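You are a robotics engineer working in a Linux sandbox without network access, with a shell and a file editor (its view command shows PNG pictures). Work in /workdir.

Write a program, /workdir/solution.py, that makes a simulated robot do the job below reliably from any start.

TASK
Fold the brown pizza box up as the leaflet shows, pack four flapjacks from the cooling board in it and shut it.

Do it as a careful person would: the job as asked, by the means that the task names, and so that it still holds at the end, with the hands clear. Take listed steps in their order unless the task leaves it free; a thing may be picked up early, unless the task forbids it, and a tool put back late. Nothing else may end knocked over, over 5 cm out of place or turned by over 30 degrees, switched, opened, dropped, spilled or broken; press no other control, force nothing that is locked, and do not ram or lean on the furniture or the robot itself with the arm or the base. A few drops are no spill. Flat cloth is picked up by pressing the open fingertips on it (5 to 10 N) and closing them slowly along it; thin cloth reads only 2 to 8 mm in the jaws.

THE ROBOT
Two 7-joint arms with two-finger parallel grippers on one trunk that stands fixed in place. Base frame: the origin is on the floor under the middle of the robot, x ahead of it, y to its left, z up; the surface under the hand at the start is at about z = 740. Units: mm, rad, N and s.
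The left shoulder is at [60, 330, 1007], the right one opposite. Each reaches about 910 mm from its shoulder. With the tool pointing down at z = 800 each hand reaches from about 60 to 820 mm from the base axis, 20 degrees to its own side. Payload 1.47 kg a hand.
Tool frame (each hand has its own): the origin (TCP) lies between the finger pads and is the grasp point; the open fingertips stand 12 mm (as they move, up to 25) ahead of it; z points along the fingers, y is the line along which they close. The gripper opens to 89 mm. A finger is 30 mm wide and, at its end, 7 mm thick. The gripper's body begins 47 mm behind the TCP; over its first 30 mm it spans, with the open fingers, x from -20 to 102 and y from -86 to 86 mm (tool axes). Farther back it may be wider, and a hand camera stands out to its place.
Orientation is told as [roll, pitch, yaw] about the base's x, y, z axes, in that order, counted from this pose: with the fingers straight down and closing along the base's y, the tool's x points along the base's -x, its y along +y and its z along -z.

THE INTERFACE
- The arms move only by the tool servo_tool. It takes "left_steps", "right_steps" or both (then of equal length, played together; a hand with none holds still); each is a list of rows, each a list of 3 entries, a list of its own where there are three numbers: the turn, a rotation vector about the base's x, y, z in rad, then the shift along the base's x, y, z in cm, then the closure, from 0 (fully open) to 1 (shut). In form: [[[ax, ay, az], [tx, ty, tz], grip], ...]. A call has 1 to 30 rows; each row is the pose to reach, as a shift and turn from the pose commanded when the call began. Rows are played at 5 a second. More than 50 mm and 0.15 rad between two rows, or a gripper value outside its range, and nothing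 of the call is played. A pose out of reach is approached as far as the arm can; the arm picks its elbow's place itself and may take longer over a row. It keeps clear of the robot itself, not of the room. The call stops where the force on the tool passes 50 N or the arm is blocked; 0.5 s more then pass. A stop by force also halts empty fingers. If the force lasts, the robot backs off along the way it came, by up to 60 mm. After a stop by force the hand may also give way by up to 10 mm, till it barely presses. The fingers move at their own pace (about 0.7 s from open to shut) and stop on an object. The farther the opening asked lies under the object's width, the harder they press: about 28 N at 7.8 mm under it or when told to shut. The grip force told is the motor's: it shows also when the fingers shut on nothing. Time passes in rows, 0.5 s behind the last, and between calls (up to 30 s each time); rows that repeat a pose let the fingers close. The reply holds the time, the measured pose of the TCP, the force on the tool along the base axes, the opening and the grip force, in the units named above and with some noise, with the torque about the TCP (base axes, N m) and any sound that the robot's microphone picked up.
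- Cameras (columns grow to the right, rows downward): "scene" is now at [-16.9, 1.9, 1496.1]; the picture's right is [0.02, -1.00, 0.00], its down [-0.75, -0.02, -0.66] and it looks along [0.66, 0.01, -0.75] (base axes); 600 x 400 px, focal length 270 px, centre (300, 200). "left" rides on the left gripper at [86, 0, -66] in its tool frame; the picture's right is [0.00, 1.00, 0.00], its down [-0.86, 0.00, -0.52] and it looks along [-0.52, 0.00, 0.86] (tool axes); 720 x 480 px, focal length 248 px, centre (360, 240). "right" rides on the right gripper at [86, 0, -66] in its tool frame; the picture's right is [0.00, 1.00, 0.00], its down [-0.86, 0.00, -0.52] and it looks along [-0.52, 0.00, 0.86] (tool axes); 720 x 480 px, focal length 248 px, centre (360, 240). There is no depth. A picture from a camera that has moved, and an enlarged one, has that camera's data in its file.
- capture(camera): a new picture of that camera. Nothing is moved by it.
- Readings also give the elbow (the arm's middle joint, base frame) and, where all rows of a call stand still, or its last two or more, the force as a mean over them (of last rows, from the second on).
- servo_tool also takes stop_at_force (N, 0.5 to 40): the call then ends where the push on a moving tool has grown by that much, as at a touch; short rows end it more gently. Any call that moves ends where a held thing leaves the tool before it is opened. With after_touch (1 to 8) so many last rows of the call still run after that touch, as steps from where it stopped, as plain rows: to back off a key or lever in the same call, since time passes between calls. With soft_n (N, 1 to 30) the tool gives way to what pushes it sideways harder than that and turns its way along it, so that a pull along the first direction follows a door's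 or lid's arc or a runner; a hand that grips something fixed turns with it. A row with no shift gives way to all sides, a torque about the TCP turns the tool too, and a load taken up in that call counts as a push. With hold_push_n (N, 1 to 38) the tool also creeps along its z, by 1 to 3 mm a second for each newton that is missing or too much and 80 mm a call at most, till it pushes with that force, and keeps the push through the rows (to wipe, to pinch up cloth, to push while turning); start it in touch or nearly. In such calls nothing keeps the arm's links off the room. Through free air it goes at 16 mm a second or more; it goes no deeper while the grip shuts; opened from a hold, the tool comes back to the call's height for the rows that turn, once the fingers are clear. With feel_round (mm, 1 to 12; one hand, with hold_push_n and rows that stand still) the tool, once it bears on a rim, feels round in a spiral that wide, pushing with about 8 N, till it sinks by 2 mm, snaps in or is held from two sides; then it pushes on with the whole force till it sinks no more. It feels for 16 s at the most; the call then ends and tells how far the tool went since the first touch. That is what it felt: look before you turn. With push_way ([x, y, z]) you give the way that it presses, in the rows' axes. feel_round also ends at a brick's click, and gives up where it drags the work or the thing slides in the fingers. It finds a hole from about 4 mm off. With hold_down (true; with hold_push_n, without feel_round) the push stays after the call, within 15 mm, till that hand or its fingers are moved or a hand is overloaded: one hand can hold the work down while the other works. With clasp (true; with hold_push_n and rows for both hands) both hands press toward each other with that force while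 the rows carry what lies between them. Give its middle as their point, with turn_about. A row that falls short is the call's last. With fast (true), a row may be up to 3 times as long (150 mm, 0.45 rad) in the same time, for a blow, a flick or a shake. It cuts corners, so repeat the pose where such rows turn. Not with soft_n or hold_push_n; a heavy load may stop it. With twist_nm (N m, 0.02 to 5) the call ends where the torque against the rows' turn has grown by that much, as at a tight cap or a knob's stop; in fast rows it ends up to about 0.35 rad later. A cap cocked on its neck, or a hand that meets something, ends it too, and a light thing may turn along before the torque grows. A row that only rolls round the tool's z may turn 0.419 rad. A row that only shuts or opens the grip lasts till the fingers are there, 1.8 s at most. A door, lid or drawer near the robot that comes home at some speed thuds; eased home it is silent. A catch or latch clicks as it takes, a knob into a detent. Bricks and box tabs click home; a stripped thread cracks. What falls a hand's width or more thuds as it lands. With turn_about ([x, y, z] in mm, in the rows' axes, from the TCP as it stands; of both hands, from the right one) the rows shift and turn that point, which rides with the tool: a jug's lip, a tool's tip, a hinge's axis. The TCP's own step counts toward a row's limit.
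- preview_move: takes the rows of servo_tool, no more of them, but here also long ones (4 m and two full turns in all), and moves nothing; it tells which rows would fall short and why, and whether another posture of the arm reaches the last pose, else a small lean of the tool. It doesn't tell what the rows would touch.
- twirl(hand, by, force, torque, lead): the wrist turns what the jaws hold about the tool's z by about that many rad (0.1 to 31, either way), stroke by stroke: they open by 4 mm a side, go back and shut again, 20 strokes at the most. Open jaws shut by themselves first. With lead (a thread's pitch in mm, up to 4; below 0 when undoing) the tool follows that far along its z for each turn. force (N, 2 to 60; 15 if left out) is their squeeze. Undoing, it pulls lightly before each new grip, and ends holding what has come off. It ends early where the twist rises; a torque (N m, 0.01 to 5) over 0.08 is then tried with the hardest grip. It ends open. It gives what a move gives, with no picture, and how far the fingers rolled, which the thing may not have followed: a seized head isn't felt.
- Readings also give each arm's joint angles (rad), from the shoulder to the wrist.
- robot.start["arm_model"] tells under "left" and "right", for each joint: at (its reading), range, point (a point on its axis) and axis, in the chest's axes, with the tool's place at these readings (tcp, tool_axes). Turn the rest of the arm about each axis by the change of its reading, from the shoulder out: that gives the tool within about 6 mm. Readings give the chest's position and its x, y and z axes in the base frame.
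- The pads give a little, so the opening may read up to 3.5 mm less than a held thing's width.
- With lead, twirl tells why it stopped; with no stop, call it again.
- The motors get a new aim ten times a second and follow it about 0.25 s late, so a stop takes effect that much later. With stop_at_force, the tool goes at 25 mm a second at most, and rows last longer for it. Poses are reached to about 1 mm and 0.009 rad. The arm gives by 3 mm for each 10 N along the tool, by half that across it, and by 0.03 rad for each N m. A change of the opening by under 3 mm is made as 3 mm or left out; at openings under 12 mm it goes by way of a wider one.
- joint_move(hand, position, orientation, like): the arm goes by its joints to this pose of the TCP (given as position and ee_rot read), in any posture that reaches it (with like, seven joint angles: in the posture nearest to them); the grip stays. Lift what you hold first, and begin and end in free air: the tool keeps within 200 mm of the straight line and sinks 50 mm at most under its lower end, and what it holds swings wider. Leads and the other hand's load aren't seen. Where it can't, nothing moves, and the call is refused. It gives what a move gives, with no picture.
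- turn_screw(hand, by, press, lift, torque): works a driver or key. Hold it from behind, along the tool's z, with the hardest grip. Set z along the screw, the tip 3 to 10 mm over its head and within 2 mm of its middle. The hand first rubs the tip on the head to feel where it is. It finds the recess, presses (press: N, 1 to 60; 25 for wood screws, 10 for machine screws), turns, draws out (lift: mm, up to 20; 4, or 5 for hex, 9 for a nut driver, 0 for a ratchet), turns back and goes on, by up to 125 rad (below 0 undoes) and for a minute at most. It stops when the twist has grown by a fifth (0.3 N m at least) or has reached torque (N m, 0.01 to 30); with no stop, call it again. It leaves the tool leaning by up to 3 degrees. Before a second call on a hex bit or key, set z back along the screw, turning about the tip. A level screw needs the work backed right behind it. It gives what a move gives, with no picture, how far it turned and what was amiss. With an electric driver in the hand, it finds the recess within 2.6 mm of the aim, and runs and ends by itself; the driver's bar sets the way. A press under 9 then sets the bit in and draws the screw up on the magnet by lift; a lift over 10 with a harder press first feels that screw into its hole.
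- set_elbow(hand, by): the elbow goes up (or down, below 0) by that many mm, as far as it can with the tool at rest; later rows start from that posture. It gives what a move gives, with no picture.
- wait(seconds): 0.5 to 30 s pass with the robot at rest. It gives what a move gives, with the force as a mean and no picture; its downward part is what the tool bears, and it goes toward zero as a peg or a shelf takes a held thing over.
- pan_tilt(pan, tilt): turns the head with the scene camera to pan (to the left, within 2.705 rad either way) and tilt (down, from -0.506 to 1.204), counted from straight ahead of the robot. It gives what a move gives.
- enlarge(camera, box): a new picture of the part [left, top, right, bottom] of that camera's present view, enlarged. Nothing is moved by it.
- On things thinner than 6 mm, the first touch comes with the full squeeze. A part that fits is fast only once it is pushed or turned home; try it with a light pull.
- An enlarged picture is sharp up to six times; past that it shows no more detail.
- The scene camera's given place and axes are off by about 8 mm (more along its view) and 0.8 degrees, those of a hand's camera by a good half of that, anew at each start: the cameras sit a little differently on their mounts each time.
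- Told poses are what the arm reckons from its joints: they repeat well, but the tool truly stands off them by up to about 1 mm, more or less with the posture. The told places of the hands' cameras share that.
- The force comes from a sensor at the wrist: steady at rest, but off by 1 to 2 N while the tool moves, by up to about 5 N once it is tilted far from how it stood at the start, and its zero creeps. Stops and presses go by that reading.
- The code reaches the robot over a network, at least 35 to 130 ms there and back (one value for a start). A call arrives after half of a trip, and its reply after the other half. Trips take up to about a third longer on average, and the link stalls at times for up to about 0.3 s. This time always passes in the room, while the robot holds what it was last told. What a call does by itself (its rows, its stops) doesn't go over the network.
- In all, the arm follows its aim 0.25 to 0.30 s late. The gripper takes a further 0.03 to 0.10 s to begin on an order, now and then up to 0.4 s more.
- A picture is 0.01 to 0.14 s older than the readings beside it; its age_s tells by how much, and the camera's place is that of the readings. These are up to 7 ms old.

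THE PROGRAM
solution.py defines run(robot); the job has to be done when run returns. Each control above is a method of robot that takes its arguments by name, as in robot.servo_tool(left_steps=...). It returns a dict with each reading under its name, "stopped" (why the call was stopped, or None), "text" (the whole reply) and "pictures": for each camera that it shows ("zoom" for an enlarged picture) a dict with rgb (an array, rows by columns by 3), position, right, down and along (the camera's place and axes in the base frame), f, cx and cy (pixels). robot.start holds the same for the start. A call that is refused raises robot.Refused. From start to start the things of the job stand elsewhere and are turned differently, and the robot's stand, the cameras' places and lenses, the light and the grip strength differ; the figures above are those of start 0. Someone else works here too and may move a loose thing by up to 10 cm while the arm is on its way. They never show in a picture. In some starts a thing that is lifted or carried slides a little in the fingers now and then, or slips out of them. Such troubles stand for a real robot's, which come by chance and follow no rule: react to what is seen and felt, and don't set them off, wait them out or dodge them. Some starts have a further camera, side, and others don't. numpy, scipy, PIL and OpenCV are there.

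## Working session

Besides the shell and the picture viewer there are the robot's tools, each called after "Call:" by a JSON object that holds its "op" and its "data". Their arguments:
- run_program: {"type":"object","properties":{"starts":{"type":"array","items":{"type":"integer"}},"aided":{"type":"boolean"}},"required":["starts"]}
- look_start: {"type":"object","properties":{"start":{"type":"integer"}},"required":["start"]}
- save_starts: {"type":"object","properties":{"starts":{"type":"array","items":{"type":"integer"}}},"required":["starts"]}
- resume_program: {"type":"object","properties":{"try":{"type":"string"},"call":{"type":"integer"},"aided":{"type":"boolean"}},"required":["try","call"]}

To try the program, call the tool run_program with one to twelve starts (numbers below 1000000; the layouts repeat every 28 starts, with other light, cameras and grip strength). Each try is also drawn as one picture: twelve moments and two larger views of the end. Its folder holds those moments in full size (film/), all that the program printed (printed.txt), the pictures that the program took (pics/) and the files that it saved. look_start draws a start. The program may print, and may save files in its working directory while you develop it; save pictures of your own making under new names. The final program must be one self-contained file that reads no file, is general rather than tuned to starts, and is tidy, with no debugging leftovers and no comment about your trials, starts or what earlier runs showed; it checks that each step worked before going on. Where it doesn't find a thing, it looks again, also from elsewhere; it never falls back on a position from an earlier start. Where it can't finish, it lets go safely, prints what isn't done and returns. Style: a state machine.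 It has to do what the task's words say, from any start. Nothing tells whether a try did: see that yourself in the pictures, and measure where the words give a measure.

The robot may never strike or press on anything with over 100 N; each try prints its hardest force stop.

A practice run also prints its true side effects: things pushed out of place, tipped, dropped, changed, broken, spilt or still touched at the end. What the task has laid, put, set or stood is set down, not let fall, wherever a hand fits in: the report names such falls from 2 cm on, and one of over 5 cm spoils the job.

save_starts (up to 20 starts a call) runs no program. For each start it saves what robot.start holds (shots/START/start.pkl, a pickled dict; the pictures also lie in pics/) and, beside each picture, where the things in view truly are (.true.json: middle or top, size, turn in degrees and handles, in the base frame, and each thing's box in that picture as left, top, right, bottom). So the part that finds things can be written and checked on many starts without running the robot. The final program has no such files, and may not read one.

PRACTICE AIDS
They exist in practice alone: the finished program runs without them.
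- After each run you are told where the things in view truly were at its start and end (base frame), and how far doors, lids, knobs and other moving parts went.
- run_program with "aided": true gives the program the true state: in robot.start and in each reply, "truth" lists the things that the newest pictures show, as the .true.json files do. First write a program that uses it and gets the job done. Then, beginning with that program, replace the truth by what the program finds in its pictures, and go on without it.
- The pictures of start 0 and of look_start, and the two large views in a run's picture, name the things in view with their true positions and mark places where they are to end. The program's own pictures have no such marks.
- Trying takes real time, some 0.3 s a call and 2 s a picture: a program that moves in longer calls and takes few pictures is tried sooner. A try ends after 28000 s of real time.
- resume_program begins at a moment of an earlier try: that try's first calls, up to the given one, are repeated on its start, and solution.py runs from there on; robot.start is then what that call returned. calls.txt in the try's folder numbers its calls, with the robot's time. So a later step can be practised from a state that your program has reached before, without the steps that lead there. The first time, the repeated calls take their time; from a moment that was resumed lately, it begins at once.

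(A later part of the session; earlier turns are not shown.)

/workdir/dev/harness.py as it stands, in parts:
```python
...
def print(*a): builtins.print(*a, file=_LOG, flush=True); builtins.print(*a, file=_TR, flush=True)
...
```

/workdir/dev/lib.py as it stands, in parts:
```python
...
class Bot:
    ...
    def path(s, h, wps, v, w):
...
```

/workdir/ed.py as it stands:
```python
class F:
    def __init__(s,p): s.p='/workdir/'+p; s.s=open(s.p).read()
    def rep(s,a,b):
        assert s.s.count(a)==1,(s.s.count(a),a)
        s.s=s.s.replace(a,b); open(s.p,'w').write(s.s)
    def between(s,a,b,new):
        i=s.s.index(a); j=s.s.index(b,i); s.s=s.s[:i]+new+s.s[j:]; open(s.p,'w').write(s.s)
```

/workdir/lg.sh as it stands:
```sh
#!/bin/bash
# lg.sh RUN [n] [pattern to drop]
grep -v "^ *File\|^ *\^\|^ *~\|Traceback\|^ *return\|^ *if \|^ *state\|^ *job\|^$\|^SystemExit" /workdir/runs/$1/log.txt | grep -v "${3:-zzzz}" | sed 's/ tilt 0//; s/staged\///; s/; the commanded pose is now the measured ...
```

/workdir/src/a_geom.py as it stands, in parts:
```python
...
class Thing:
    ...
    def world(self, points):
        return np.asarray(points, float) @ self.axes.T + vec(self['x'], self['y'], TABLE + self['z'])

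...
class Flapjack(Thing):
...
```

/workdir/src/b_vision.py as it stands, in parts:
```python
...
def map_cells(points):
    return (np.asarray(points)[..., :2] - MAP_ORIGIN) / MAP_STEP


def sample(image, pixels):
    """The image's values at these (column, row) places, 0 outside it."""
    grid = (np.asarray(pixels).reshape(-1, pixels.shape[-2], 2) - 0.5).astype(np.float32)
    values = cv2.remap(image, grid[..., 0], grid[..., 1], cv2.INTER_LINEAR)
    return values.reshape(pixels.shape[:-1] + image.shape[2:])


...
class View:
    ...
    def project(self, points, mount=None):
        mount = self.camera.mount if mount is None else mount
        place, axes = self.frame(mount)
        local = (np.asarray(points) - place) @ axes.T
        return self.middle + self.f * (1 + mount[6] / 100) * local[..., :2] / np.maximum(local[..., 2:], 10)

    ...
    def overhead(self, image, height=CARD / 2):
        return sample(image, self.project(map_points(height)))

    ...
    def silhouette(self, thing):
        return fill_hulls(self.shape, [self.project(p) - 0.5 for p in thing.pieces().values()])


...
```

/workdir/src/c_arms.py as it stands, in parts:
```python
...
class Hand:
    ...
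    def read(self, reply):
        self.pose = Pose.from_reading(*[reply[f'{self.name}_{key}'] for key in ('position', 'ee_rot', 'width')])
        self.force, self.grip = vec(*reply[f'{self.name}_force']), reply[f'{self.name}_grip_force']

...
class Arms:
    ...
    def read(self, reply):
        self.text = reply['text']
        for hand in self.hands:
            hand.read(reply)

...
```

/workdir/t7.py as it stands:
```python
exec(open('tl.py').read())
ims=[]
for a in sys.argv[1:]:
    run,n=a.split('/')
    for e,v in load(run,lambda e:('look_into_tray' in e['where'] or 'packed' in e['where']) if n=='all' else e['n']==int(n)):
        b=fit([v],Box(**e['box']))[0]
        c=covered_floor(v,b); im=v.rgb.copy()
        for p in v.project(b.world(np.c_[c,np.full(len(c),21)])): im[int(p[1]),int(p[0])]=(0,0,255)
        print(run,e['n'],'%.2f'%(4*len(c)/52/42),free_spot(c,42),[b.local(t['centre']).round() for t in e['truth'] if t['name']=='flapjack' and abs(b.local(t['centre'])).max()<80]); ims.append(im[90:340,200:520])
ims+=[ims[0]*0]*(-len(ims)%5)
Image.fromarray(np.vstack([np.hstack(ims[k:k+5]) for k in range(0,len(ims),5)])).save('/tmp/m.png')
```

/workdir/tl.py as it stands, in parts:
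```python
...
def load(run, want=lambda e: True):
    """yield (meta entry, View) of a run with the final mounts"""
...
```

Call:
{"op": "run_program", "data": {"starts": [0,3,8,19,2,17], "aided": true}}

```text
start 0: the program ran to its end; ended at 898 s after 561 calls; force stops 0; side effects: none; picture: runs/068_start0/film.png
truly, at the start (base frame, mm): brown pizza box middle [599.0, -243.0, 741.0], turned 6.0 degrees; flapjack middle [563.0, 287.0, 759.0], turned -95.0 degrees; brown pizza box inside top [598.0, -241.0, 743.0], turned 6.0 degrees; flapjack middle [717.0, 285.0, 759.0], turned -92.0 degrees; flapjack middle [485.0, 264.0, 759.0], turned -88.0 degrees; flapjack middle [639.0, 262.0, 759.0], turned -85.0 degrees; brown pizza box left back ear middle [483.0, -155.0, 741.0], turned to 0.0 degrees (shut 90.0, open 0.0); brown pizza box left lid wing middle [482.0, -55.0, 741.0], turned to 0.0 degrees (shut 90.0, open 0.0); brown pizza box left side middle [493.0, -255.0, 741.0], turned to -0.0 degrees (shut 90.0, open 0.0); brown pizza box back wall middle [588.0, -143.0, 741.0], turned to -0.0 degrees (shut 90.0, open 0.0); brown pizza box lid middle [577.0, -48.0, 741.0], turned to 0.0 degrees (shut 90.0, open 0.0); brown pizza box left front ear middle [505.0, -356.0, 741.0], turned to -0.0 degrees (shut 90.0, open 0.0); brown pizza box lid flap middle [567.0, 42.0, 741.0], turned to 0.0 degrees (shut 90.0, open 0.0); brown pizza box right back ear middle [692.0, -132.0, 741.0], turned to 0.0 degrees (shut 90.0, open 0.0); brown pizza box front wall middle [610.0, -343.0, 741.0], turned to -0.0 degrees (shut 90.0, open 0.0); brown pizza box right lid wing middle [672.0, -35.0, 741.0], turned to 0.0 degrees (shut 90.0, open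 0.0)
truly, at the end (base frame, mm): brown pizza box middle [523.0, -54.0, 741.0], turned -180.0 degrees; flapjack middle [553.0, -89.0, 752.0], turned -90.0 degrees; brown pizza box inside top [523.0, -56.0, 743.0], turned -180.0 degrees; flapjack middle [492.0, -87.0, 752.0], turned -90.0 degrees; flapjack middle [553.0, -30.0, 752.0], turned -90.0 degrees; flapjack middle [492.0, -26.0, 752.0], turned -90.0 degrees; cooling board middle [602.0, 274.0, 745.0], turned -91.0 degrees
truly, parts that move: brown pizza box left back ear turns from 90 (shut) to 0 (open) degrees: 0 at the start, -27.9 to 159.9 on the way, 90.6 at the end; brown pizza box left lid wing turns from 90 (shut) to 0 (open) degrees: 0 at the start, 0 to 161.7 on the way, 96.4 at the end; brown pizza box left side turns from 90 (shut) to 0 (open) degrees: -0 at the start, -0 to 146.6 on the way, 89.5 at the end; brown pizza box back wall turns from 90 (shut) to 0 (open) degrees: -0 at the start, -1.1 to 90.6 on the way, 87.6 at the end; brown pizza box lid turns from 90 (shut) to 0 (open) degrees: 0 at the start, -2.2 to 93.5 on the way, 93.5 at the end; brown pizza box left front ear turns from 90 (shut) to 0 (open) degrees: -0 at the start, -27.9 to 146.3 on the way, 89.6 at the end; brown pizza box lid flap turns from 90 (shut) to 0 (open) degrees: 0 at the start, 0 to 118.1 on the way, 86.3 at the end; brown pizza box right back ear turns from 90 (shut) to 0 (open) degrees: 0 at the start, -34.4 to 160.6 on the way, 90.7 at the end

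start 3: the program ran to its end; ended at 190 s after 111 calls; force stops 0; side effects: none; picture: runs/068_start3/film.png
truly, at the start (base frame, mm): brown pizza box middle [539.0, -63.0, 741.0], turned 169.0 degrees; flapjack middle [728.0, 210.0, 759.0], turned -92.0 degrees; brown pizza box inside top [539.0, -65.0, 743.0], turned 169.0 degrees; flapjack middle [882.0, 217.0, 759.0], turned -89.0 degrees; flapjack middle [652.0, 183.0, 759.0], turned -85.0 degrees; flapjack middle [806.0, 189.0, 759.0], turned -82.0 degrees; brown pizza box right back ear middle [417.0, -142.0, 741.0], turned to 0.0 degrees (shut 90.0, open 0.0); brown pizza box right side middle [435.0, -43.0, 741.0], turned to -0.0 degrees (shut 90.0, open 0.0); brown pizza box back wall middle [520.0, -162.0, 741.0], turned to -0.0 degrees (shut 90.0, open 0.0); brown pizza box right lid wing middle [408.0, -241.0, 741.0], turned to 0.0 degrees (shut 90.0, open 0.0); brown pizza box lid middle [503.0, -256.0, 741.0], turned to -0.0 degrees (shut 90.0, open 0.0); brown pizza box right front ear middle [455.0, 57.0, 741.0], turned to -0.0 degrees (shut 90.0, open 0.0); brown pizza box left back ear middle [624.0, -181.0, 741.0], turned to 0.0 degrees (shut 90.0, open 0.0); brown pizza box front wall middle [558.0, 36.0, 741.0], turned to -0.0 degrees (shut 90.0, open 0.0); brown pizza box left side middle [643.0, -83.0, 741.0], turned to -0.0 degrees (shut 90.0, open 0.0); brown pizza box wall top middle [563.0, 63.0, 741.0], turned to -0.0 degrees (shut 90.0, open 0.0)
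truly, at the end (base frame, mm): brown pizza box middle [516.0, -76.0, 742.0], turned 177.0 degrees; flapjack middle [728.0, 210.0, 759.0], turned -92.0 degrees; brown pizza box inside top [516.0, -77.0, 743.0], turned 177.0 degrees; flapjack middle [652.0, 183.0, 759.0], turned -85.0 degrees; brown pizza box lid flap middle [501.0, -363.0, 741.0], turned to -0.0 degrees (shut 90.0, open 0.0); brown pizza box inner wall middle [524.0, 79.0, 742.0], turned to 0.0 degrees (shut 90.0, open 0.0); brown pizza box wall top middle [523.0, 52.0, 742.0], turned to -0.0 degrees (shut 90.0, open 0.0); brown pizza box left front ear middle [611.0, 21.0, 765.0], turned to -12.4 degrees (shut 90.0, open 0.0); brown pizza box front wall middle [521.0, 25.0, 742.0], turned to 0.1 degrees (shut 90.0, open 0.0); brown pizza box lid middle [506.0, -272.0, 741.0], turned to 0.0 degrees (shut 90.0, open 0.0); brown pizza box right lid wing middle [410.0, -270.0, 742.0], turned to 0.0 degrees (shut 90.0, open 0.0); brown pizza box left lid wing middle [601.0, -280.0, 742.0], turned to 0.0 degrees (shut 90.0, open 0.0); brown pizza box right front ear middle [416.0, 32.0, 742.0], turned to 0.0 degrees (shut 90.0, open 0.0); brown pizza box left side middle [599.0, -80.0, 766.0], turned to 86.4 degrees (shut 90.0, open 0.0); brown pizza box back wall middle [511.0, -176.0, 742.0], turned to -0.0 degrees (shut 90.0, open 0.0); brown pizza box left back ear middle [599.0, -180.0, 765.0], turned to -12.4 degrees (shut 90.0, open 0.0)
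truly, parts that move: brown pizza box right back ear turns from 90 (shut) to 0 (open) degrees: 0 at the start, 0 to 0 on the way, 0 at the end; brown pizza box right side turns from 90 (shut) to 0 (open) degrees: -0 at the start, -0 to -0 on the way, 0 at the end; brown pizza box back wall turns from 90 (shut) to 0 (open) degrees: -0 at the start, -0 to -0 on the way, -0 at the end; brown pizza box right lid wing turns from 90 (shut) to 0 (open) degrees: 0 at the start, 0 to 0 on the way, 0 at the end; brown pizza box lid turns from 90 (shut) to 0 (open) degrees: -0 at the start, -0 to -0 on the way, 0 at the end; brown pizza box right front ear turns from 90 (shut) to 0 (open) degrees: -0 at the start, -0 to -0 on the way, 0 at the end; brown pizza box left back ear turns from 90 (shut) to 0 (open) degrees: 0 at the start, -27.9 to 0 on the way, -12.4 at the end; brown pizza box front wall turns from 90 (shut) to 0 (open) degrees: -0 at the start, -0 to 0.1 on the way, 0.1 at the end

start 8: the program ran to its end; ended at 791 s after 446 calls; force stops 0; side effects: none; picture: runs/068_start8/film.png
truly, at the start (base frame, mm): brown pizza box middle [567.0, -76.0, 741.0], turned 142.0 degrees; flapjack middle [707.0, 151.0, 759.0], turned -134.0 degrees; brown pizza box inside top [566.0, -78.0, 743.0], turned 142.0 degrees; flapjack middle [594.0, 255.0, 759.0], turned -136.0 degrees; flapjack middle [634.0, 185.0, 759.0], turned -126.0 degrees; flapjack middle [521.0, 289.0, 759.0], turned -130.0 degrees; cooling board middle [614.0, 220.0, 745.0], turned -132.0 degrees; brown pizza box right front ear middle [545.0, 69.0, 741.0], turned to -0.0 degrees (shut 90.0, open 0.0); brown pizza box right back ear middle [422.0, -92.0, 741.0],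 turned to 0.0 degrees (shut 90.0, open 0.0); brown pizza box right lid wing middle [370.0, -176.0, 741.0], turned to 0.0 degrees (shut 90.0, open 0.0); brown pizza box lid middle [447.0, -232.0, 741.0], turned to 0.0 degrees (shut 90.0, open 0.0); brown pizza box back wall middle [505.0, -156.0, 741.0], turned to -0.0 degrees (shut 90.0, open 0.0); brown pizza box right side middle [483.0, -12.0, 741.0], turned to -0.0 degrees (shut 90.0, open 0.0); brown pizza box lid flap middle [391.0, -304.0, 741.0], turned to 0.0 degrees (shut 90.0, open 0.0); brown pizza box inner wall middle [661.0, 47.0, 741.0], turned to 0.0 degrees (shut 90.0, open 0.0); brown pizza box wall top middle [645.0, 25.0, 741.0], turned to -0.0 degrees (shut 90.0, open 0.0)
truly, at the end (base frame, mm): brown pizza box middle [507.0, -69.0, 741.0], turned -179.0 degrees; flapjack middle [539.0, -103.0, 752.0], turned -90.0 degrees; brown pizza box inside top [507.0, -71.0, 743.0], turned -179.0 degrees; flapjack middle [467.0, -81.0, 752.0], turned -93.0 degrees; flapjack middle [538.0, -44.0, 752.0], turned -90.0 degrees; flapjack middle [479.0, -28.0, 752.0], turned -90.0 degrees; brown pizza box lid flap middle [508.0, -128.0, 922.0], turned to 68.8 degrees (shut 90.0, open 0.0); brown pizza box lid middle [508.0, -162.0, 849.0], turned to 50.6 degrees (shut 90.0, open 0.0); brown pizza box left lid wing middle [583.0, -142.0, 848.0], turned to 96.7 degrees (shut 90.0, open 0.0); brown pizza box right lid wing middle [414.0, -157.0, 851.0], turned to 17.1 degrees (shut 90.0, open 0.0); brown pizza box wall top middle [506.0, 4.0, 790.0], turned to 86.3 degrees (shut 90.0, open 0.0); brown pizza box front wall middle [506.0, 8.0, 766.0], turned to 89.4 degrees (shut 90.0, open 0.0); brown pizza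 box inner wall middle [507.0, 1.0, 766.0], turned to 92.8 degrees (shut 90.0, open 0.0); brown pizza box back wall middle [508.0, -161.0, 760.0], turned to 51.0 degrees (shut 90.0, open 0.0); brown pizza box left back ear middle [563.0, -142.0, 766.0], turned to 88.3 degrees (shut 90.0, open 0.0); brown pizza box right back ear middle [435.0, -142.0, 777.0], turned to 91.9 degrees (shut 90.0, open 0.0)
truly, parts that move: brown pizza box right front ear turns from 90 (shut) to 0 (open) degrees: -0 at the start, -27.9 to -0 on the way, -5.9 at the end; brown pizza box right back ear turns from 90 (shut) to 0 (open) degrees: 0 at the start, -27.9 to 158.1 on the way, 91.9 at the end; brown pizza box right lid wing turns from 90 (shut) to 0 (open) degrees: 0 at the start, 0 to 162.5 on the way, 17.1 at the end; brown pizza box lid turns from 90 (shut) to 0 (open) degrees: 0 at the start, -0.4 to 85.7 on the way, 50.6 at the end; brown pizza box back wall turns from 90 (shut) to 0 (open) degrees: -0 at the start, -1 to 90.6 on the way, 51 at the end; brown pizza box right side turns from 90 (shut) to 0 (open) degrees: -0 at the start, -0 to 146.6 on the way, 65.6 at the end; brown pizza box lid flap turns from 90 (shut) to 0 (open) degrees: 0 at the start, 0 to 117.2 on the way, 68.8 at the end; brown pizza box inner wall turns from 90 (shut) to 0 (open) degrees: 0 at the start, 0 to 109.7 on the way, 92.8 at the end

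start 19: the program ran to its end; ended at 802 s after 437 calls; force stops 0; side effects: none; picture: runs/068_start19/film.png
truly, at the start (base frame, mm): brown pizza box middle [648.0, -78.0, 741.0], turned -168.0 degrees; flapjack middle [723.0, 179.0, 759.0], turned -88.0 degrees; brown pizza box inside top [648.0, -80.0, 743.0], turned -168.0 degrees; flapjack middle [648.0, 208.0, 759.0], turned -98.0 degrees; flapjack middle [801.0, 197.0, 759.0], turned -96.0 degrees; flapjack middle [569.0, 190.0, 759.0], turned -92.0 degrees; brown pizza box right side middle [544.0, -100.0, 741.0], turned to -0.0 degrees (shut 90.0, open 0.0); brown pizza box right back ear middle [565.0, -198.0, 741.0], turned to 0.0 degrees (shut 90.0, open 0.0); brown pizza box right front ear middle [523.0, 0.0, 741.0], turned to -0.0 degrees (shut 90.0, open 0.0); brown pizza box right lid wing middle [596.0, -293.0, 741.0], turned to 0.0 degrees (shut 90.0, open 0.0); brown pizza box back wall middle [669.0, -177.0, 741.0], turned to -0.0 degrees (shut 90.0, open 0.0); brown pizza box front wall middle [627.0, 20.0, 741.0], turned to -0.0 degrees (shut 90.0, open 0.0); brown pizza box inner wall middle [616.0, 74.0, 741.0], turned to 0.0 degrees (shut 90.0, open 0.0); cooling board middle [685.0, 194.0, 745.0], turned -94.0 degrees; brown pizza box wall top middle [621.0, 47.0, 741.0], turned to -0.0 degrees (shut 90.0, open 0.0); brown pizza box lid middle [688.0, -270.0, 741.0], turned to 0.0 degrees (shut 90.0, open 0.0)
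truly, at the end (base frame, mm): brown pizza box middle [509.0, -53.0, 741.0], turned -178.0 degrees; flapjack middle [550.0, -66.0, 752.0], turned 7.0 degrees; brown pizza box inside top [509.0, -55.0, 743.0], turned -178.0 degrees; flapjack middle [479.0, -81.0, 752.0], turned -88.0 degrees; flapjack middle [537.0, -20.0, 752.0], turned -84.0 degrees; flapjack middle [478.0, -28.0, 752.0], turned -88.0 degrees
truly, parts that move: brown pizza box right side turns from 90 (shut) to 0 (open) degrees: -0 at the start, -0 to 150.7 on the way, 89.8 at the end; brown pizza box right back ear turns from 90 (shut) to 0 (open) degrees: 0 at the start, -44.5 to 158.9 on the way, 91.2 at the end; brown pizza box right front ear turns from 90 (shut) to 0 (open) degrees: -0 at the start, -68 to -0 on the way, -68 at the end; brown pizza box right lid wing turns from 90 (shut) to 0 (open) degrees: 0 at the start, 0 to 165.9 on the way, 95.4 at the end; brown pizza box back wall turns from 90 (shut) to 0 (open) degrees: -0 at the start, -0.9 to 92.1 on the way, 87.5 at the end; brown pizza box front wall turns from 90 (shut) to 0 (open) degrees: -0 at the start, -0 to 91.7 on the way, 89.3 at the end; brown pizza box inner wall turns from 90 (shut) to 0 (open) degrees: 0 at the start, 0 to 110 on the way, 94.1 at the end; brown pizza box wall top turns from 90 (shut) to 0 (open) degrees: -0 at the start, -0.1 to 94 on the way, 85 at the end

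start 2: the program ran to its end; ended at 721 s after 396 calls; force stops 0; side effects: none; picture: runs/068_start2/film.png
truly, at the start (base frame, mm): brown pizza box middle [482.0, -66.0, 741.0], turned -179.0 degrees; flapjack middle [516.0, 267.0, 759.0], turned 104.0 degrees; brown pizza box inside top [482.0, -67.0, 743.0], turned -179.0 degrees; flapjack middle [596.0, 254.0, 759.0], turned 94.0 degrees; flapjack middle [443.0, 232.0, 759.0], turned 97.0 degrees; flapjack middle [669.0, 289.0, 759.0], turned 101.0 degrees; brown pizza box back wall middle [483.0, -166.0, 741.0], turned to -0.0 degrees (shut 90.0, open 0.0); brown pizza box right side middle [376.0, -67.0, 741.0], turned to -0.0 degrees (shut 90.0, open 0.0); brown pizza box right back ear middle [377.0, -167.0, 741.0], turned to 0.0 degrees (shut 90.0, open 0.0); brown pizza box front wall middle [481.0, 35.0, 741.0], turned to -0.0 degrees (shut 90.0, open 0.0); brown pizza box left side middle [587.0, -65.0, 741.0], turned to -0.0 degrees (shut 90.0, open 0.0); brown pizza box left back ear middle [588.0, -165.0, 741.0], turned to 0.0 degrees (shut 90.0, open 0.0); brown pizza box right front ear middle [375.0, 36.0, 741.0], turned to -0.0 degrees (shut 90.0, open 0.0); brown pizza box lid middle [484.0, -262.0, 741.0], turned to 0.0 degrees (shut 90.0, open 0.0); brown pizza box wall top middle [481.0, 63.0, 741.0], turned to -0.0 degrees (shut 90.0, open 0.0); brown pizza box right lid wing middle [388.0, -266.0, 741.0], turned to 0.0 degrees (shut 90.0, open 0.0)
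truly, at the end (base frame, mm): brown pizza box middle [514.0, -69.0, 742.0], turned -176.0 degrees; flapjack middle [556.0, -78.0, 752.0], turned 98.0 degrees; brown pizza box inside top [514.0, -71.0, 743.0], turned -176.0 degrees; flapjack middle [481.0, -86.0, 752.0], turned 90.0 degrees; flapjack middle [544.0, -27.0, 753.0], turned 98.0 degrees; flapjack middle [482.0, -34.0, 753.0], turned 90.0 degrees; brown pizza box right lid wing middle [428.0, -165.0, 852.0], turned to 37.3 degrees (shut 90.0, open 0.0); brown pizza box lid flap middle [519.0, -147.0, 929.0], turned to 58.6 degrees (shut 90.0, open 0.0); brown pizza box lid middle [520.0, -170.0, 849.0], turned to 45.3 degrees (shut 90.0, open 0.0); cooling board middle [557.0, 260.0, 745.0], turned 98.0 degrees; brown pizza box right back ear middle [451.0, -146.0, 775.0], turned to 92.2 degrees (shut 90.0, open 0.0); brown pizza box left lid wing middle [594.0, -147.0, 851.0], turned to 96.6 degrees (shut 90.0, open 0.0); brown pizza box back wall middle [520.0, -161.0, 760.0], turned to 49.9 degrees (shut 90.0, open 0.0)
truly, parts that move: brown pizza box back wall turns from 90 (shut) to 0 (open) degrees: -0 at the start, -0.9 to 91.3 on the way, 49.9 at the end; brown pizza box right side turns from 90 (shut) to 0 (open) degrees: -0 at the start, -0 to 146.4 on the way, 63.7 at the end; brown pizza box right back ear turns from 90 (shut) to 0 (open) degrees: 0 at the start, -27.9 to 158.4 on the way, 92.2 at the end; brown pizza box front wall turns from 90 (shut) to 0 (open) degrees: -0 at the start, -0 to 90.5 on the way, 89.3 at the end; brown pizza box left side turns from 90 (shut) to 0 (open) degrees: -0 at the start, -0 to 146.6 on the way, 89.1 at the end; brown pizza box left back ear turns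 from 90 (shut) to 0 (open) degrees: 0 at the start, -27.9 to 161 on the way, 89.2 at the end; brown pizza box right front ear turns from 90 (shut) to 0 (open) degrees: -0 at the start, -27.9 to -0 on the way, -11.5 at the end; brown pizza box lid turns from 90 (shut) to 0 (open) degrees: 0 at the start, -0.4 to 78.5 on the way, 45.3 at the end

start 17: the program ran to its end; ended at 854 s after 544 calls; force stops 0; side effects: none; picture: runs/068_start17/film.png
truly, at the start (base frame, mm): brown pizza box middle [653.0, -151.0, 741.0], turned 6.0 degrees; flapjack middle [612.0, 266.0, 759.0], turned -100.0 degrees; brown pizza box inside top [653.0, -149.0, 743.0], turned 6.0 degrees; flapjack middle [763.0, 233.0, 759.0], turned -96.0 degrees; flapjack middle [692.0, 273.0, 759.0], turned -106.0 degrees; flapjack middle [843.0, 240.0, 759.0], turned -104.0 degrees; brown pizza box left side middle [548.0, -161.0, 741.0], turned to -0.0 degrees (shut 90.0, open 0.0); brown pizza box left back ear middle [538.0, -62.0, 741.0], turned to 0.0 degrees (shut 90.0, open 0.0); brown pizza box left front ear middle [558.0, -263.0, 741.0], turned to -0.0 degrees (shut 90.0, open 0.0); brown pizza box left lid wing middle [538.0, 38.0, 741.0], turned to 0.0 degrees (shut 90.0, open 0.0); brown pizza box back wall middle [643.0, -50.0, 741.0], turned to -0.0 degrees (shut 90.0, open 0.0); brown pizza box front wall middle [663.0, -251.0, 741.0], turned to -0.0 degrees (shut 90.0, open 0.0); brown pizza box lid middle [633.0, 45.0, 741.0], turned to 0.0 degrees (shut 90.0, open 0.0); brown pizza box wall top middle [666.0, -278.0, 741.0], turned to -0.0 degrees (shut 90.0, open 0.0); brown pizza box inner wall middle [669.0, -305.0, 741.0], turned to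 0.0 degrees (shut 90.0, open 0.0); brown pizza box lid flap middle [624.0, 135.0, 741.0], turned to 0.0 degrees (shut 90.0, open 0.0)
truly, at the end (base frame, mm): brown pizza box middle [556.0, -60.0, 741.0], turned -180.0 degrees; flapjack middle [595.0, -73.0, 752.0], turned 8.0 degrees; brown pizza box inside top [556.0, -62.0, 743.0], turned -180.0 degrees; flapjack middle [524.0, -90.0, 752.0], turned 0.0 degrees; flapjack middle [587.0, -26.0, 752.0], turned -82.0 degrees; flapjack middle [527.0, -34.0, 752.0], turned -90.0 degrees; brown pizza box right lid wing middle [481.0, -142.0, 852.0], turned to 94.7 degrees (shut 90.0, open 0.0); brown pizza box lid flap middle [557.0, -135.0, 931.0], turned to 55.0 degrees (shut 90.0, open 0.0); brown pizza box lid middle [557.0, -160.0, 850.0], turned to 44.3 degrees (shut 90.0, open 0.0)
truly, parts that move: brown pizza box left side turns from 90 (shut) to 0 (open) degrees: -0 at the start, -0 to 145.9 on the way, 89 at the end; brown pizza box left back ear turns from 90 (shut) to 0 (open) degrees: 0 at the start, -27.3 to 160.1 on the way, 93.2 at the end; brown pizza box left front ear turns from 90 (shut) to 0 (open) degrees: -0 at the start, -27.3 to 145.9 on the way, 89.6 at the end; brown pizza box left lid wing turns from 90 (shut) to 0 (open) degrees: 0 at the start, -0.1 to 163.1 on the way, 96.8 at the end; brown pizza box back wall turns from 90 (shut) to 0 (open) degrees: -0 at the start, -0.4 to 92.1 on the way, 51.4 at the end; brown pizza box front wall turns from 90 (shut) to 0 (open) degrees: -0 at the start, -0 to 90.5 on the way, 89.3 at the end; brown pizza box lid turns from 90 (shut) to 0 (open) degrees: 0 at the start, -3.7 to 76.5 on the way, 44.3 at the end; brown pizza box wall top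 turns from 90 (shut) to 0 (open) degrees: -0 at the start, -0.1 to 97.2 on the way, 86 at the end
```

```bash
cd /workdir && for s in 0 3 8 19 2 17; do echo "#### $s"; W=150 ./lg.sh 068_start$s 400 "leg to\|:locate\|:measure\|jacks\|^== [afrs][lou][ilr][gds]" | cut -c1-170; done
```

```text
#### 0
== survey 1 t=1
While folding the sides up: the near side stands at only -1 degrees.
== recover 242 t=286
   ! 243 recover/clear_hands/let_go stopped in row 3 (left hand): the held thing left the tool
   ! 330 fold_front/latch heard: click, click
== raise_lid 351 t=510
== pack 454 t=718
  cover 0.00 true []
  cover 1.03 true [(array([-29.,  35.,  12.]), 90, 0)]
  cover 2.28 true [(array([-29.,  35.,  12.]), 90, 0), (array([31., 32., 12.]), 90, 0)]
  cover 3.70 true [(array([-29.,  35.,  12.]), 90, 0), (array([31., 32., 12.]), 90, 0), (array([-30., -25.,  12.]), 90, 0)]
  cover 4.80 true [(array([-29.,  35.,  12.]), 90, 0), (array([31., 32., 12.]), 90, 0), (array([-31., -25.,  12.]), 90, 0), (array([ 30., -29.,  12.])
== shut 541 t=849
The box is folded, packed and shut.
#561 t=898 end (523 -52 180.1) err (0.1 1.5 0.1)
{'far front ear': 89.6, 'far side': 89.1, 'inner wall': 95.7, 'wall top': 83.4, 'front wall': 89.4, 'near front ear': 89.6, 'near side': 89.1, 'back w
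#### 3
== survey 1 t=1
While folding the sides up: the far side stands at only -7 degrees.
== recover 65 t=100
   ! 66 recover/clear_hands/let_go stopped in row 3 (left hand): the held thing left the tool
While folding the sides up: the box is not found.
== recover: 78 t=130
While folding the sides up: the box is not where it was.
== recover:: 93 t=156
While folding the sides up: the box is not where it was.
== recover::: 110 t=190
#111 t=190 end (530 -78 173.9) err (14.3 -1.6 -3.1) ffear -1/-12 fside 105/86 fbear 9/-12
{'flap': -0.0, 'near wing': 0.0, 'lid': 0.0, 'far wing': 0.0, 'far back ear': -12.4, 'back wall': -0.0, 'near back ear': 0.0, 'far side': 86.4, 'near 
#### 8
== survey 1 t=1
   ! 154 fold_front/latch heard: click, click
== raise_lid 163 t=280
== pack 266 t=484
  cover 0.00 true []
  cover 0.98 true [(array([-30.,  34.,  13.]), -90, 1)]
  cover 1.94 true [(array([-30.,  35.,  13.]), -90, 1), (array([30., 37., 13.]), -90, 1)]
  cover 3.06 true [(array([-30.,  34.,  13.]), 90, 1), (array([30., 36., 13.]), 90, 1), (array([-29., -25.,  13.]), 90, 1)]
== recover 344 t=610
== pack: 355 t=632
  cover 3.06 true [(array([-30.,  35.,  13.]), 90, 1), (array([30., 36., 13.]), 90, 1), (array([-29., -24.,  13.]), 90, 1)]
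== recover: 366 t=650
== pack:: 377 t=669
  cover 3.06 true [(array([-30.,  35.,  13.]), 90, 1), (array([30., 36., 13.]), 90, 1), (array([-30., -24.,  13.]), 90, 1)]
== recover:: 388 t=686
== pack::: 399 t=705
  cover 3.23 true [(array([-30.,  35.,  13.]), 90, 1), (array([30., 36., 13.]), 90, 1), (array([-30., -24.,  13.]), 90, 1)]
  cover 4.33 true [(array([-30.,  35.,  13.]), 90, 1), (array([30., 36., 13.]), 90, 1), (array([-30., -24.,  13.]), 90, 1), (array([ 30., -26.,  13.])
== shut 428 t=748
While shutting the box: the box is not where it was.
== recover::: 445 t=791
#446 t=791 end (510 -71 180.1) err (2.5 -1.6 -0.9) flap 90/69 lid 90/51 nwing 96/17 wtop 90/86 iwall 90/93 bwall 90/51 fbear 92/88
{'flap': 68.8, 'far wing': 96.7, 'lid': 50.6, 'near wing': 17.1, 'far back ear': 88.3, 'back wall': 51.0, 'far side': 89.2, 'near back ear': 91.9, 'ne
#### 19
== survey 1 t=1
   ! 151 fold_front/latch heard: click, click
== raise_lid 172 t=294
== pack 275 t=499
  cover 0.00 true []
  cover 0.94 true [(array([-35.,  32.,  12.]), 0, 0)]
  cover 2.03 true [(array([-35.,  33.,  12.]), 0, 0), (array([30., 33., 12.]), -90, 0)]
  cover 3.15 true [(array([-35.,  32.,  12.]), 0, 0), (array([30., 33., 12.]), -90, 0), (array([-29., -27.,  12.]), -90, 0)]
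  cover 4.09 true [(array([-35.,  32.,  12.]), 0, 0), (array([30., 32., 12.]), -90, 0), (array([-29., -27.,  12.]), -90, 0), (array([ 30., -27.,  12.]
== shut 362 t=631
While shutting the box: the box is not where it was.
== recover 379 t=674
While shutting the box: the box is not where it was.
== recover: 395 t=708
== shut: 407 t=734
While shutting the box: the lid stands at only 5 degrees.
== recover:: 425 t=780
While shutting the box: the box is not found.
== recover::: 436 t=802
#437 t=802 end (514 -57 91.8) err (4.9 -3.8 -90.2)
{'near wing': 95.4, 'lid': 92.2, 'near back ear': 91.2, 'flap': 87.4, 'back wall': 87.5, 'far wing': 96.8, 'near side': 89.8, 'far back ear': 91.1, 'f
#### 2
== survey 1 t=1
   ! 137 fold_front/latch/press heard: click, click
== raise_lid 150 t=265
== pack 253 t=473
  cover 0.00 true []
  cover 0.98 true [(array([-31.,  34.,  13.]), 89, 1)]
  cover 1.96 true [(array([-30.,  34.,  13.]), 89, 1), (array([32., 31., 13.]), 89, 1)]
  cover 3.10 true [(array([-30.,  34.,  13.]), 89, 1), (array([31., 31., 13.]), 89, 1), (array([-30., -27.,  13.]), 89, 1)]
  cover 4.50 true [(array([-30.,  34.,  13.]), 89, 1), (array([31., 31., 13.]), 89, 1), (array([-30., -27.,  13.]), 89, 1), (array([ 32., -28.,  13.])
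== shut 340 t=598
While shutting the box: the box is not where it was.
== recover 357 t=642
While shutting the box: the box is not where it was.
== recover: 373 t=675
While shutting the box: the box is not found.
== recover:: 384 t=701
While shutting the box: the box is not found.
== recover::: 395 t=721
#396 t=721 end (513 -91 174.5) err (-1.4 -22.5 -9.5) nwing 96/37 flap 76/59 lid 37/45 bwall 65/50
{'flap': 58.6, 'near wing': 37.3, 'lid': 45.3, 'far wing': 96.6, 'near back ear': 92.2, 'back wall': 49.9, 'far back ear': 89.2, 'far side': 89.1, 'ne
#### 17
== survey 1 t=1
   ! 282 fold_front/latch heard: click, click
== raise_lid 303 t=405
== pack 406 t=609
  cover 0.00 true []
  cover 1.00 true [(array([-28.,  34.,  12.]), 0, 0)]
  cover 2.07 true [(array([-30.,  35.,  12.]), 0, 0), (array([33., 30., 12.]), 0, 0)]
  cover 3.42 true [(array([-30.,  35.,  12.]), 0, 0), (array([33., 30., 12.]), 0, 0), (array([-29., -27.,  12.]), 90, 0)]
  cover 4.29 true [(array([-30.,  35.,  12.]), 0, 0), (array([33., 30., 12.]), 0, 0), (array([-29., -27.,  12.]), 90, 0), (array([ 30., -26.,  12.]), 
== shut 493 t=749
While shutting the box: the box is not where it was.
== recover 510 t=792
While shutting the box: the box is not found.
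== recover: 521 t=815
While shutting the box: the box is not found.
== recover:: 532 t=834
While shutting the box: the box is not found.
== recover::: 543 t=854
#544 t=854 end (654 286 77.5) err (98.2 345.9 -102.5) flap 0/55 lid 13/44
{'far front ear': 89.6, 'front wall': 89.3, 'wall top': 86.0, 'inner wall': 93.1, 'far side': 89.0, 'near front ear': -58.7, 'near side': 84.2, 'far b
```

```bash
cd /workdir && for s in 0 3 8 19 2 17; do echo "#### $s"; grep "check:measure" runs/068_start$s/log.txt | head -4 | cut -c1-170; done; grep "While\|#[0-9]* jacks\|put:\|leg to 1[78]. \[.*\[" runs/068_start8/log.txt | sed -n '4,60p' | cut -c1-130
```

```text
#### 0
#218 t=242 check:measure (536 -103 178.2) err (0.7 1.2 1.2) tilt 0 ffear -16/-13 fside 90/87 fbear -8/-13
#241 t=284 check:measure (535 -99 177.5) err (-4.4 -0.3 -1.5) tilt 0 ffear -16/-13 nfear 4/0 nside -1/11 fbear -8/-13 nbear -6/0
#277 t=359 check:measure (533 -88 179.2) err (-2.7 -0.4 -0.8) tilt 0 nside 91/88 nbear -13/-16
#290 t=391 check:measure (536 -88 179.5) err (-0.3 -0.0 0.5) tilt 0 fbear 88/93 nbear 89/94
#### 3
#64 t=99 check:measure (518 -87 177.7) err (2.4 0.9 1.7) tilt 0 fside -7/86 ffear -15/-12 fbear -29/-12
#### 8
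#80 t=117 check:measure (511 -90 177.4) err (1.3 0.7 1.4) tilt 0 ffear -16/-12 fbear -8/-12
#103 t=159 check:measure (509 -86 177.0) err (-2.8 -1.0 -1.0) tilt 0 ffear -16/-12 nfear 115/-13 nside 93/87 nbear -7/-13 fbear -8/-12
#116 t=192 check:measure (514 -86 177.9) err (1.5 -1.2 -0.1) tilt 0 ffear -16/-12 fside 83/80 nfear 115/-13 fbear 91/94 nbear 87/92
#131 t=218 check:measure (510 -77 178.7) err (0.1 1.5 -0.3) tilt 0 nfear 115/-13
#### 19
#77 t=112 check:measure (520 -94 182.0) err (2.1 0.2 1.0) tilt 0 ffear -16/-12 fside 90/87 fbear -8/-12
#100 t=154 check:measure (517 -88 181.6) err (-3.2 -1.3 -0.4) tilt 0 ffear -16/-12 nside 94/89 nfear 113/-21 nbear -14/-21 fbear -8/-12
#113 t=185 check:measure (520 -88 182.5) err (0.4 -1.1 0.5) tilt 0 ffear -16/-12 fside 83/78 nfear 113/-21 fbear 89/94 nbear 86/92
#128 t=211 check:measure (518 -80 183.1) err (-0.3 0.4 0.1) tilt 0 nfear 113/-21
#### 2
#64 t=98 check:measure (521 -91 180.9) err (1.4 -0.5 0.9) tilt 0 fside 91/87 ffear -16/-13 fbear -8/-13
#87 t=140 check:measure (519 -85 180.5) err (-4.3 -2.6 -0.5) tilt 0 ffear -16/-13 nside 93/87 nfear 115/-13 nbear -7/-13 fbear -8/-13
#100 t=173 check:measure (523 -84 181.3) err (-0.3 -1.7 0.3) tilt 0 fside 83/79 ffear -16/-13 nfear 115/-13 fbear 91/94 nbear 88/92
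#115 t=199 check:measure (520 -75 182.3) err (2.0 -0.5 0.3) tilt 0 nfear 115/-13
#### 17
#208 t=222 check:measure (565 -104 178.3) err (1.3 -0.2 1.3) tilt 0 ffear -16/-12 fside 89/86 fbear -6/-12
#231 t=264 check:measure (563 -101 177.8) err (-4.2 -1.5 -1.2) tilt 0 ffear -16/-12 nfear 115/-20 nbear -12/-20 fbear -6/-12
#244 t=296 check:measure (566 -100 179.0) err (-0.6 -0.6 0.0) tilt 0 ffear -16/-12 fside 83/80 nfear 115/-20 fbear 89/93 nbear 89/94
#259 t=323 check:measure (564 -93 179.8) err (0.6 0.7 -0.2) tilt 0 nfear 115/-20
  #272 jacks (1 0 -0) (2 0 -0) (1 0 -3) of 4
  #274 jacks (0 1 -1) (1 0 -2) of 4
  #276 jacks (1 2 2) (0 0 0) of 4
  #279 jacks (4 2 0) (2 1 0) (3 2 -1) (0 1 0) of 4
  #281 jacks (4 3 4) (0 1 1) (3 3 0) (4 2 0) of 4
#288 t=519   leg to 180 [ 72 136]/[ 72 130] (511 -69 179.7) err (1.7 0.8 -0.3) tilt 1 wtop 90/87 nfear 90/-20 nside 90/66 bwall 33
  #299 jacks (2 2 0) (0 1 -0) of 4
  #301 jacks (0 1 1) (2 2 -2) of 4
#308 t=552   leg to 180 [ 79 140]/[ 80 127] (510 -70 180.0) err (1.1 1.4 0.0) tilt 1 wtop 90/87 nfear 90/-18 nside 90/66 bwall 34/
  #319 jacks (1 1 0) of 4
  #321 jacks (2 2 -1) of 4
#328 t=585   leg to 180 [ 69 139]/[ 69 129] (510 -70 180.2) err (2.0 1.3 0.2) tilt 1 wtop 90/87 nfear 90/-18 nside 90/66 bwall 34/
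  #339 jacks of 4
  #341 jacks of 4
  #343 jacks of 4
While packing the four flapjacks: no more flapjacks are found.
  #361 jacks of 4
  #363 jacks of 4
  #365 jacks of 4
While packing the four flapjacks: no more flapjacks are found.
  #383 jacks of 4
  #385 jacks of 4
  #387 jacks of 4
While packing the four flapjacks: no more flapjacks are found.
  #405 jacks of 4
  #407 jacks (2 -0 2) of 4
  #410 jacks (2 1 0) of 4
  #412 jacks (3 2 -2) of 4
#419 t=735   leg to 180 [ 78 138]/[ 76 127] (510 -70 180.4) err (1.7 1.2 0.4) tilt 1 wtop 90/87 nfear 90/-17 nside 90/66 bwall 33/
While shutting the box: the box is not where it was.
```

```bash
cd /workdir && python3 t7.py 068_start0/all 068_start17/all 068_start2/all | cut -c1-40
```

```text
068_start0 457 0.00 [-30  32] []
068_start0 480 0.96 [30 32] [array([-29.
068_start0 500 2.13 [-30 -28] [array([-2
068_start0 520 3.46 [ 30 -30] [array([-2
068_start0 540 4.48 [-42 -36] [array([-2
068_start17 409 0.00 [-30  32] []
068_start17 432 0.94 [30 32] [array([-28
068_start17 452 1.93 [-30 -28] [array([-
068_start17 472 3.15 [ 30 -28] [array([-
068_start17 492 3.96 [-42 -14] [array([-
068_start2 256 0.00 [-30  32] []
068_start2 279 0.91 [30 32] [array([-31.
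068_start2 299 1.83 [-30 -28] [array([-3
068_start2 319 2.90 [ 30 -28] [array([-3
068_start2 339 4.22 [ 42 -36] [array([-3
```

View /tmp/m.png

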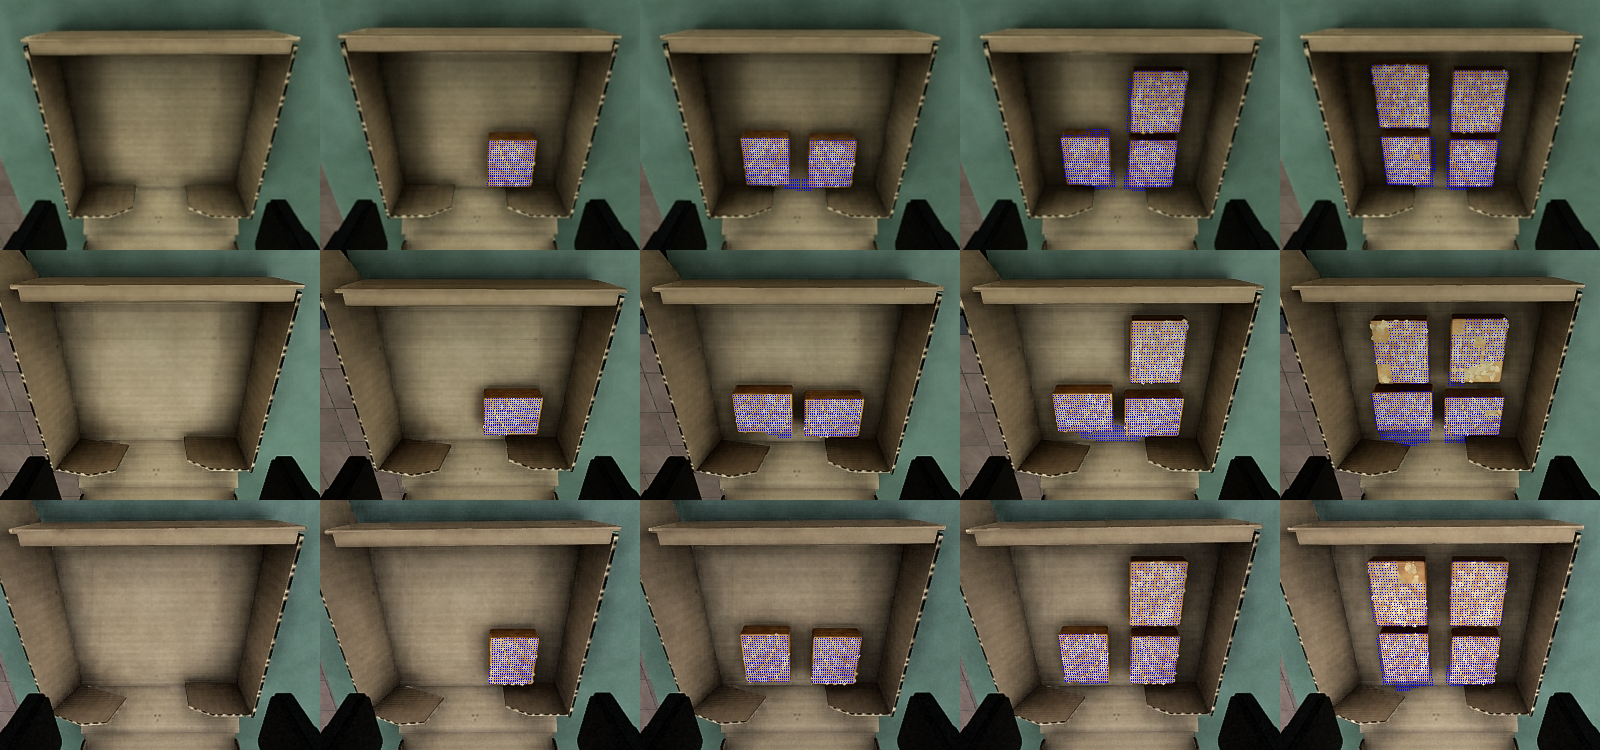

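```bash
cd /workdir && cat > /tmp/e5.py <<'P'
import sys; sys.path.insert(0,'/workdir')
from ed import F
v=F('src/b_vision.py')
v.between("    smooth = speckle <","    covered = cv2.morph",'''    mottled = speckle > np.percentile(speckle, 8) + 25
    covered = (mottled & (bright > 0.74 * np.percentile(bright, 95))).astype(np.uint8)
''')
P
python3 /tmp/e5.py; python3 t7.py 068_start0/all 068_start17/all 068_start2/all 068_start19/all 068_start8/all | cut -d' ' -f3 | tr '\n' ' '
cat > t8.py <<'P'
exec(open('tl.py').read())
ims=[]
run=sys.argv[1]
for e,v in load(run,lambda e:e['n'] in map(int,sys.argv[2:])):
    ev=np.dstack([np.clip(v.evidence,0,1)*0,np.clip(-v.evidence,0,1)*.3,np.clip(v.oats,0,1)])*255
    ims.append(np.vstack([cv2.resize(v.rgb,(600,400)),cv2.resize(ev.astype(np.uint8),(600,400))]))
    patches = cv2.blur(v.overhead(v.oats, 28), (11, 11))
    for t in e['truth']:
        if t['name']=='flapjack' and t['centre'][2]>755:
            j=Flapjack(x=t['centre'][0],y=t['centre'][1],z=10,yaw=t['yaw']); c=np.round(map_cells(t['centre'])).astype(int)
            top=sample(v.darkest,v.project(j.world([[(u,w,18) for u in range(-20,21,4)] for w in range(-15,16,3)])))
            print(e['n'],t['centre'],'patch %.2f'%patches[c[0]-3:c[0]+4,c[1]-3:c[1]+4].max(),'min %.0f diff %.1f mean %.2f'%(top.min(),np.median(abs(np.diff(top))),v.oats[v.silhouette(j)>0].mean()))
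Image.fromarray(np.hstack(ims)).save('/tmp/m.png')
P
echo; python3 t8.py 068_start8 339 341 343
```

```text
0.00 0.93 1.77 2.49 3.14 0.10 0.94 1.80 2.70 3.55 0.00 0.91 1.78 2.66 3.46 0.12 0.89 1.80 2.69 3.59 0.13 0.92 1.79 2.66 2.69 2.68 2.63 3.51 
339 [707.0, 151.0, 759.0] patch 0.39 min 91 diff 11.7 mean 0.36
341 [707.0, 151.0, 759.0] patch 0.49 min 96 diff 12.1 mean 0.34
343 [707.0, 151.0, 759.0] patch 0.11 min 0 diff 0.0 mean 0.20
```

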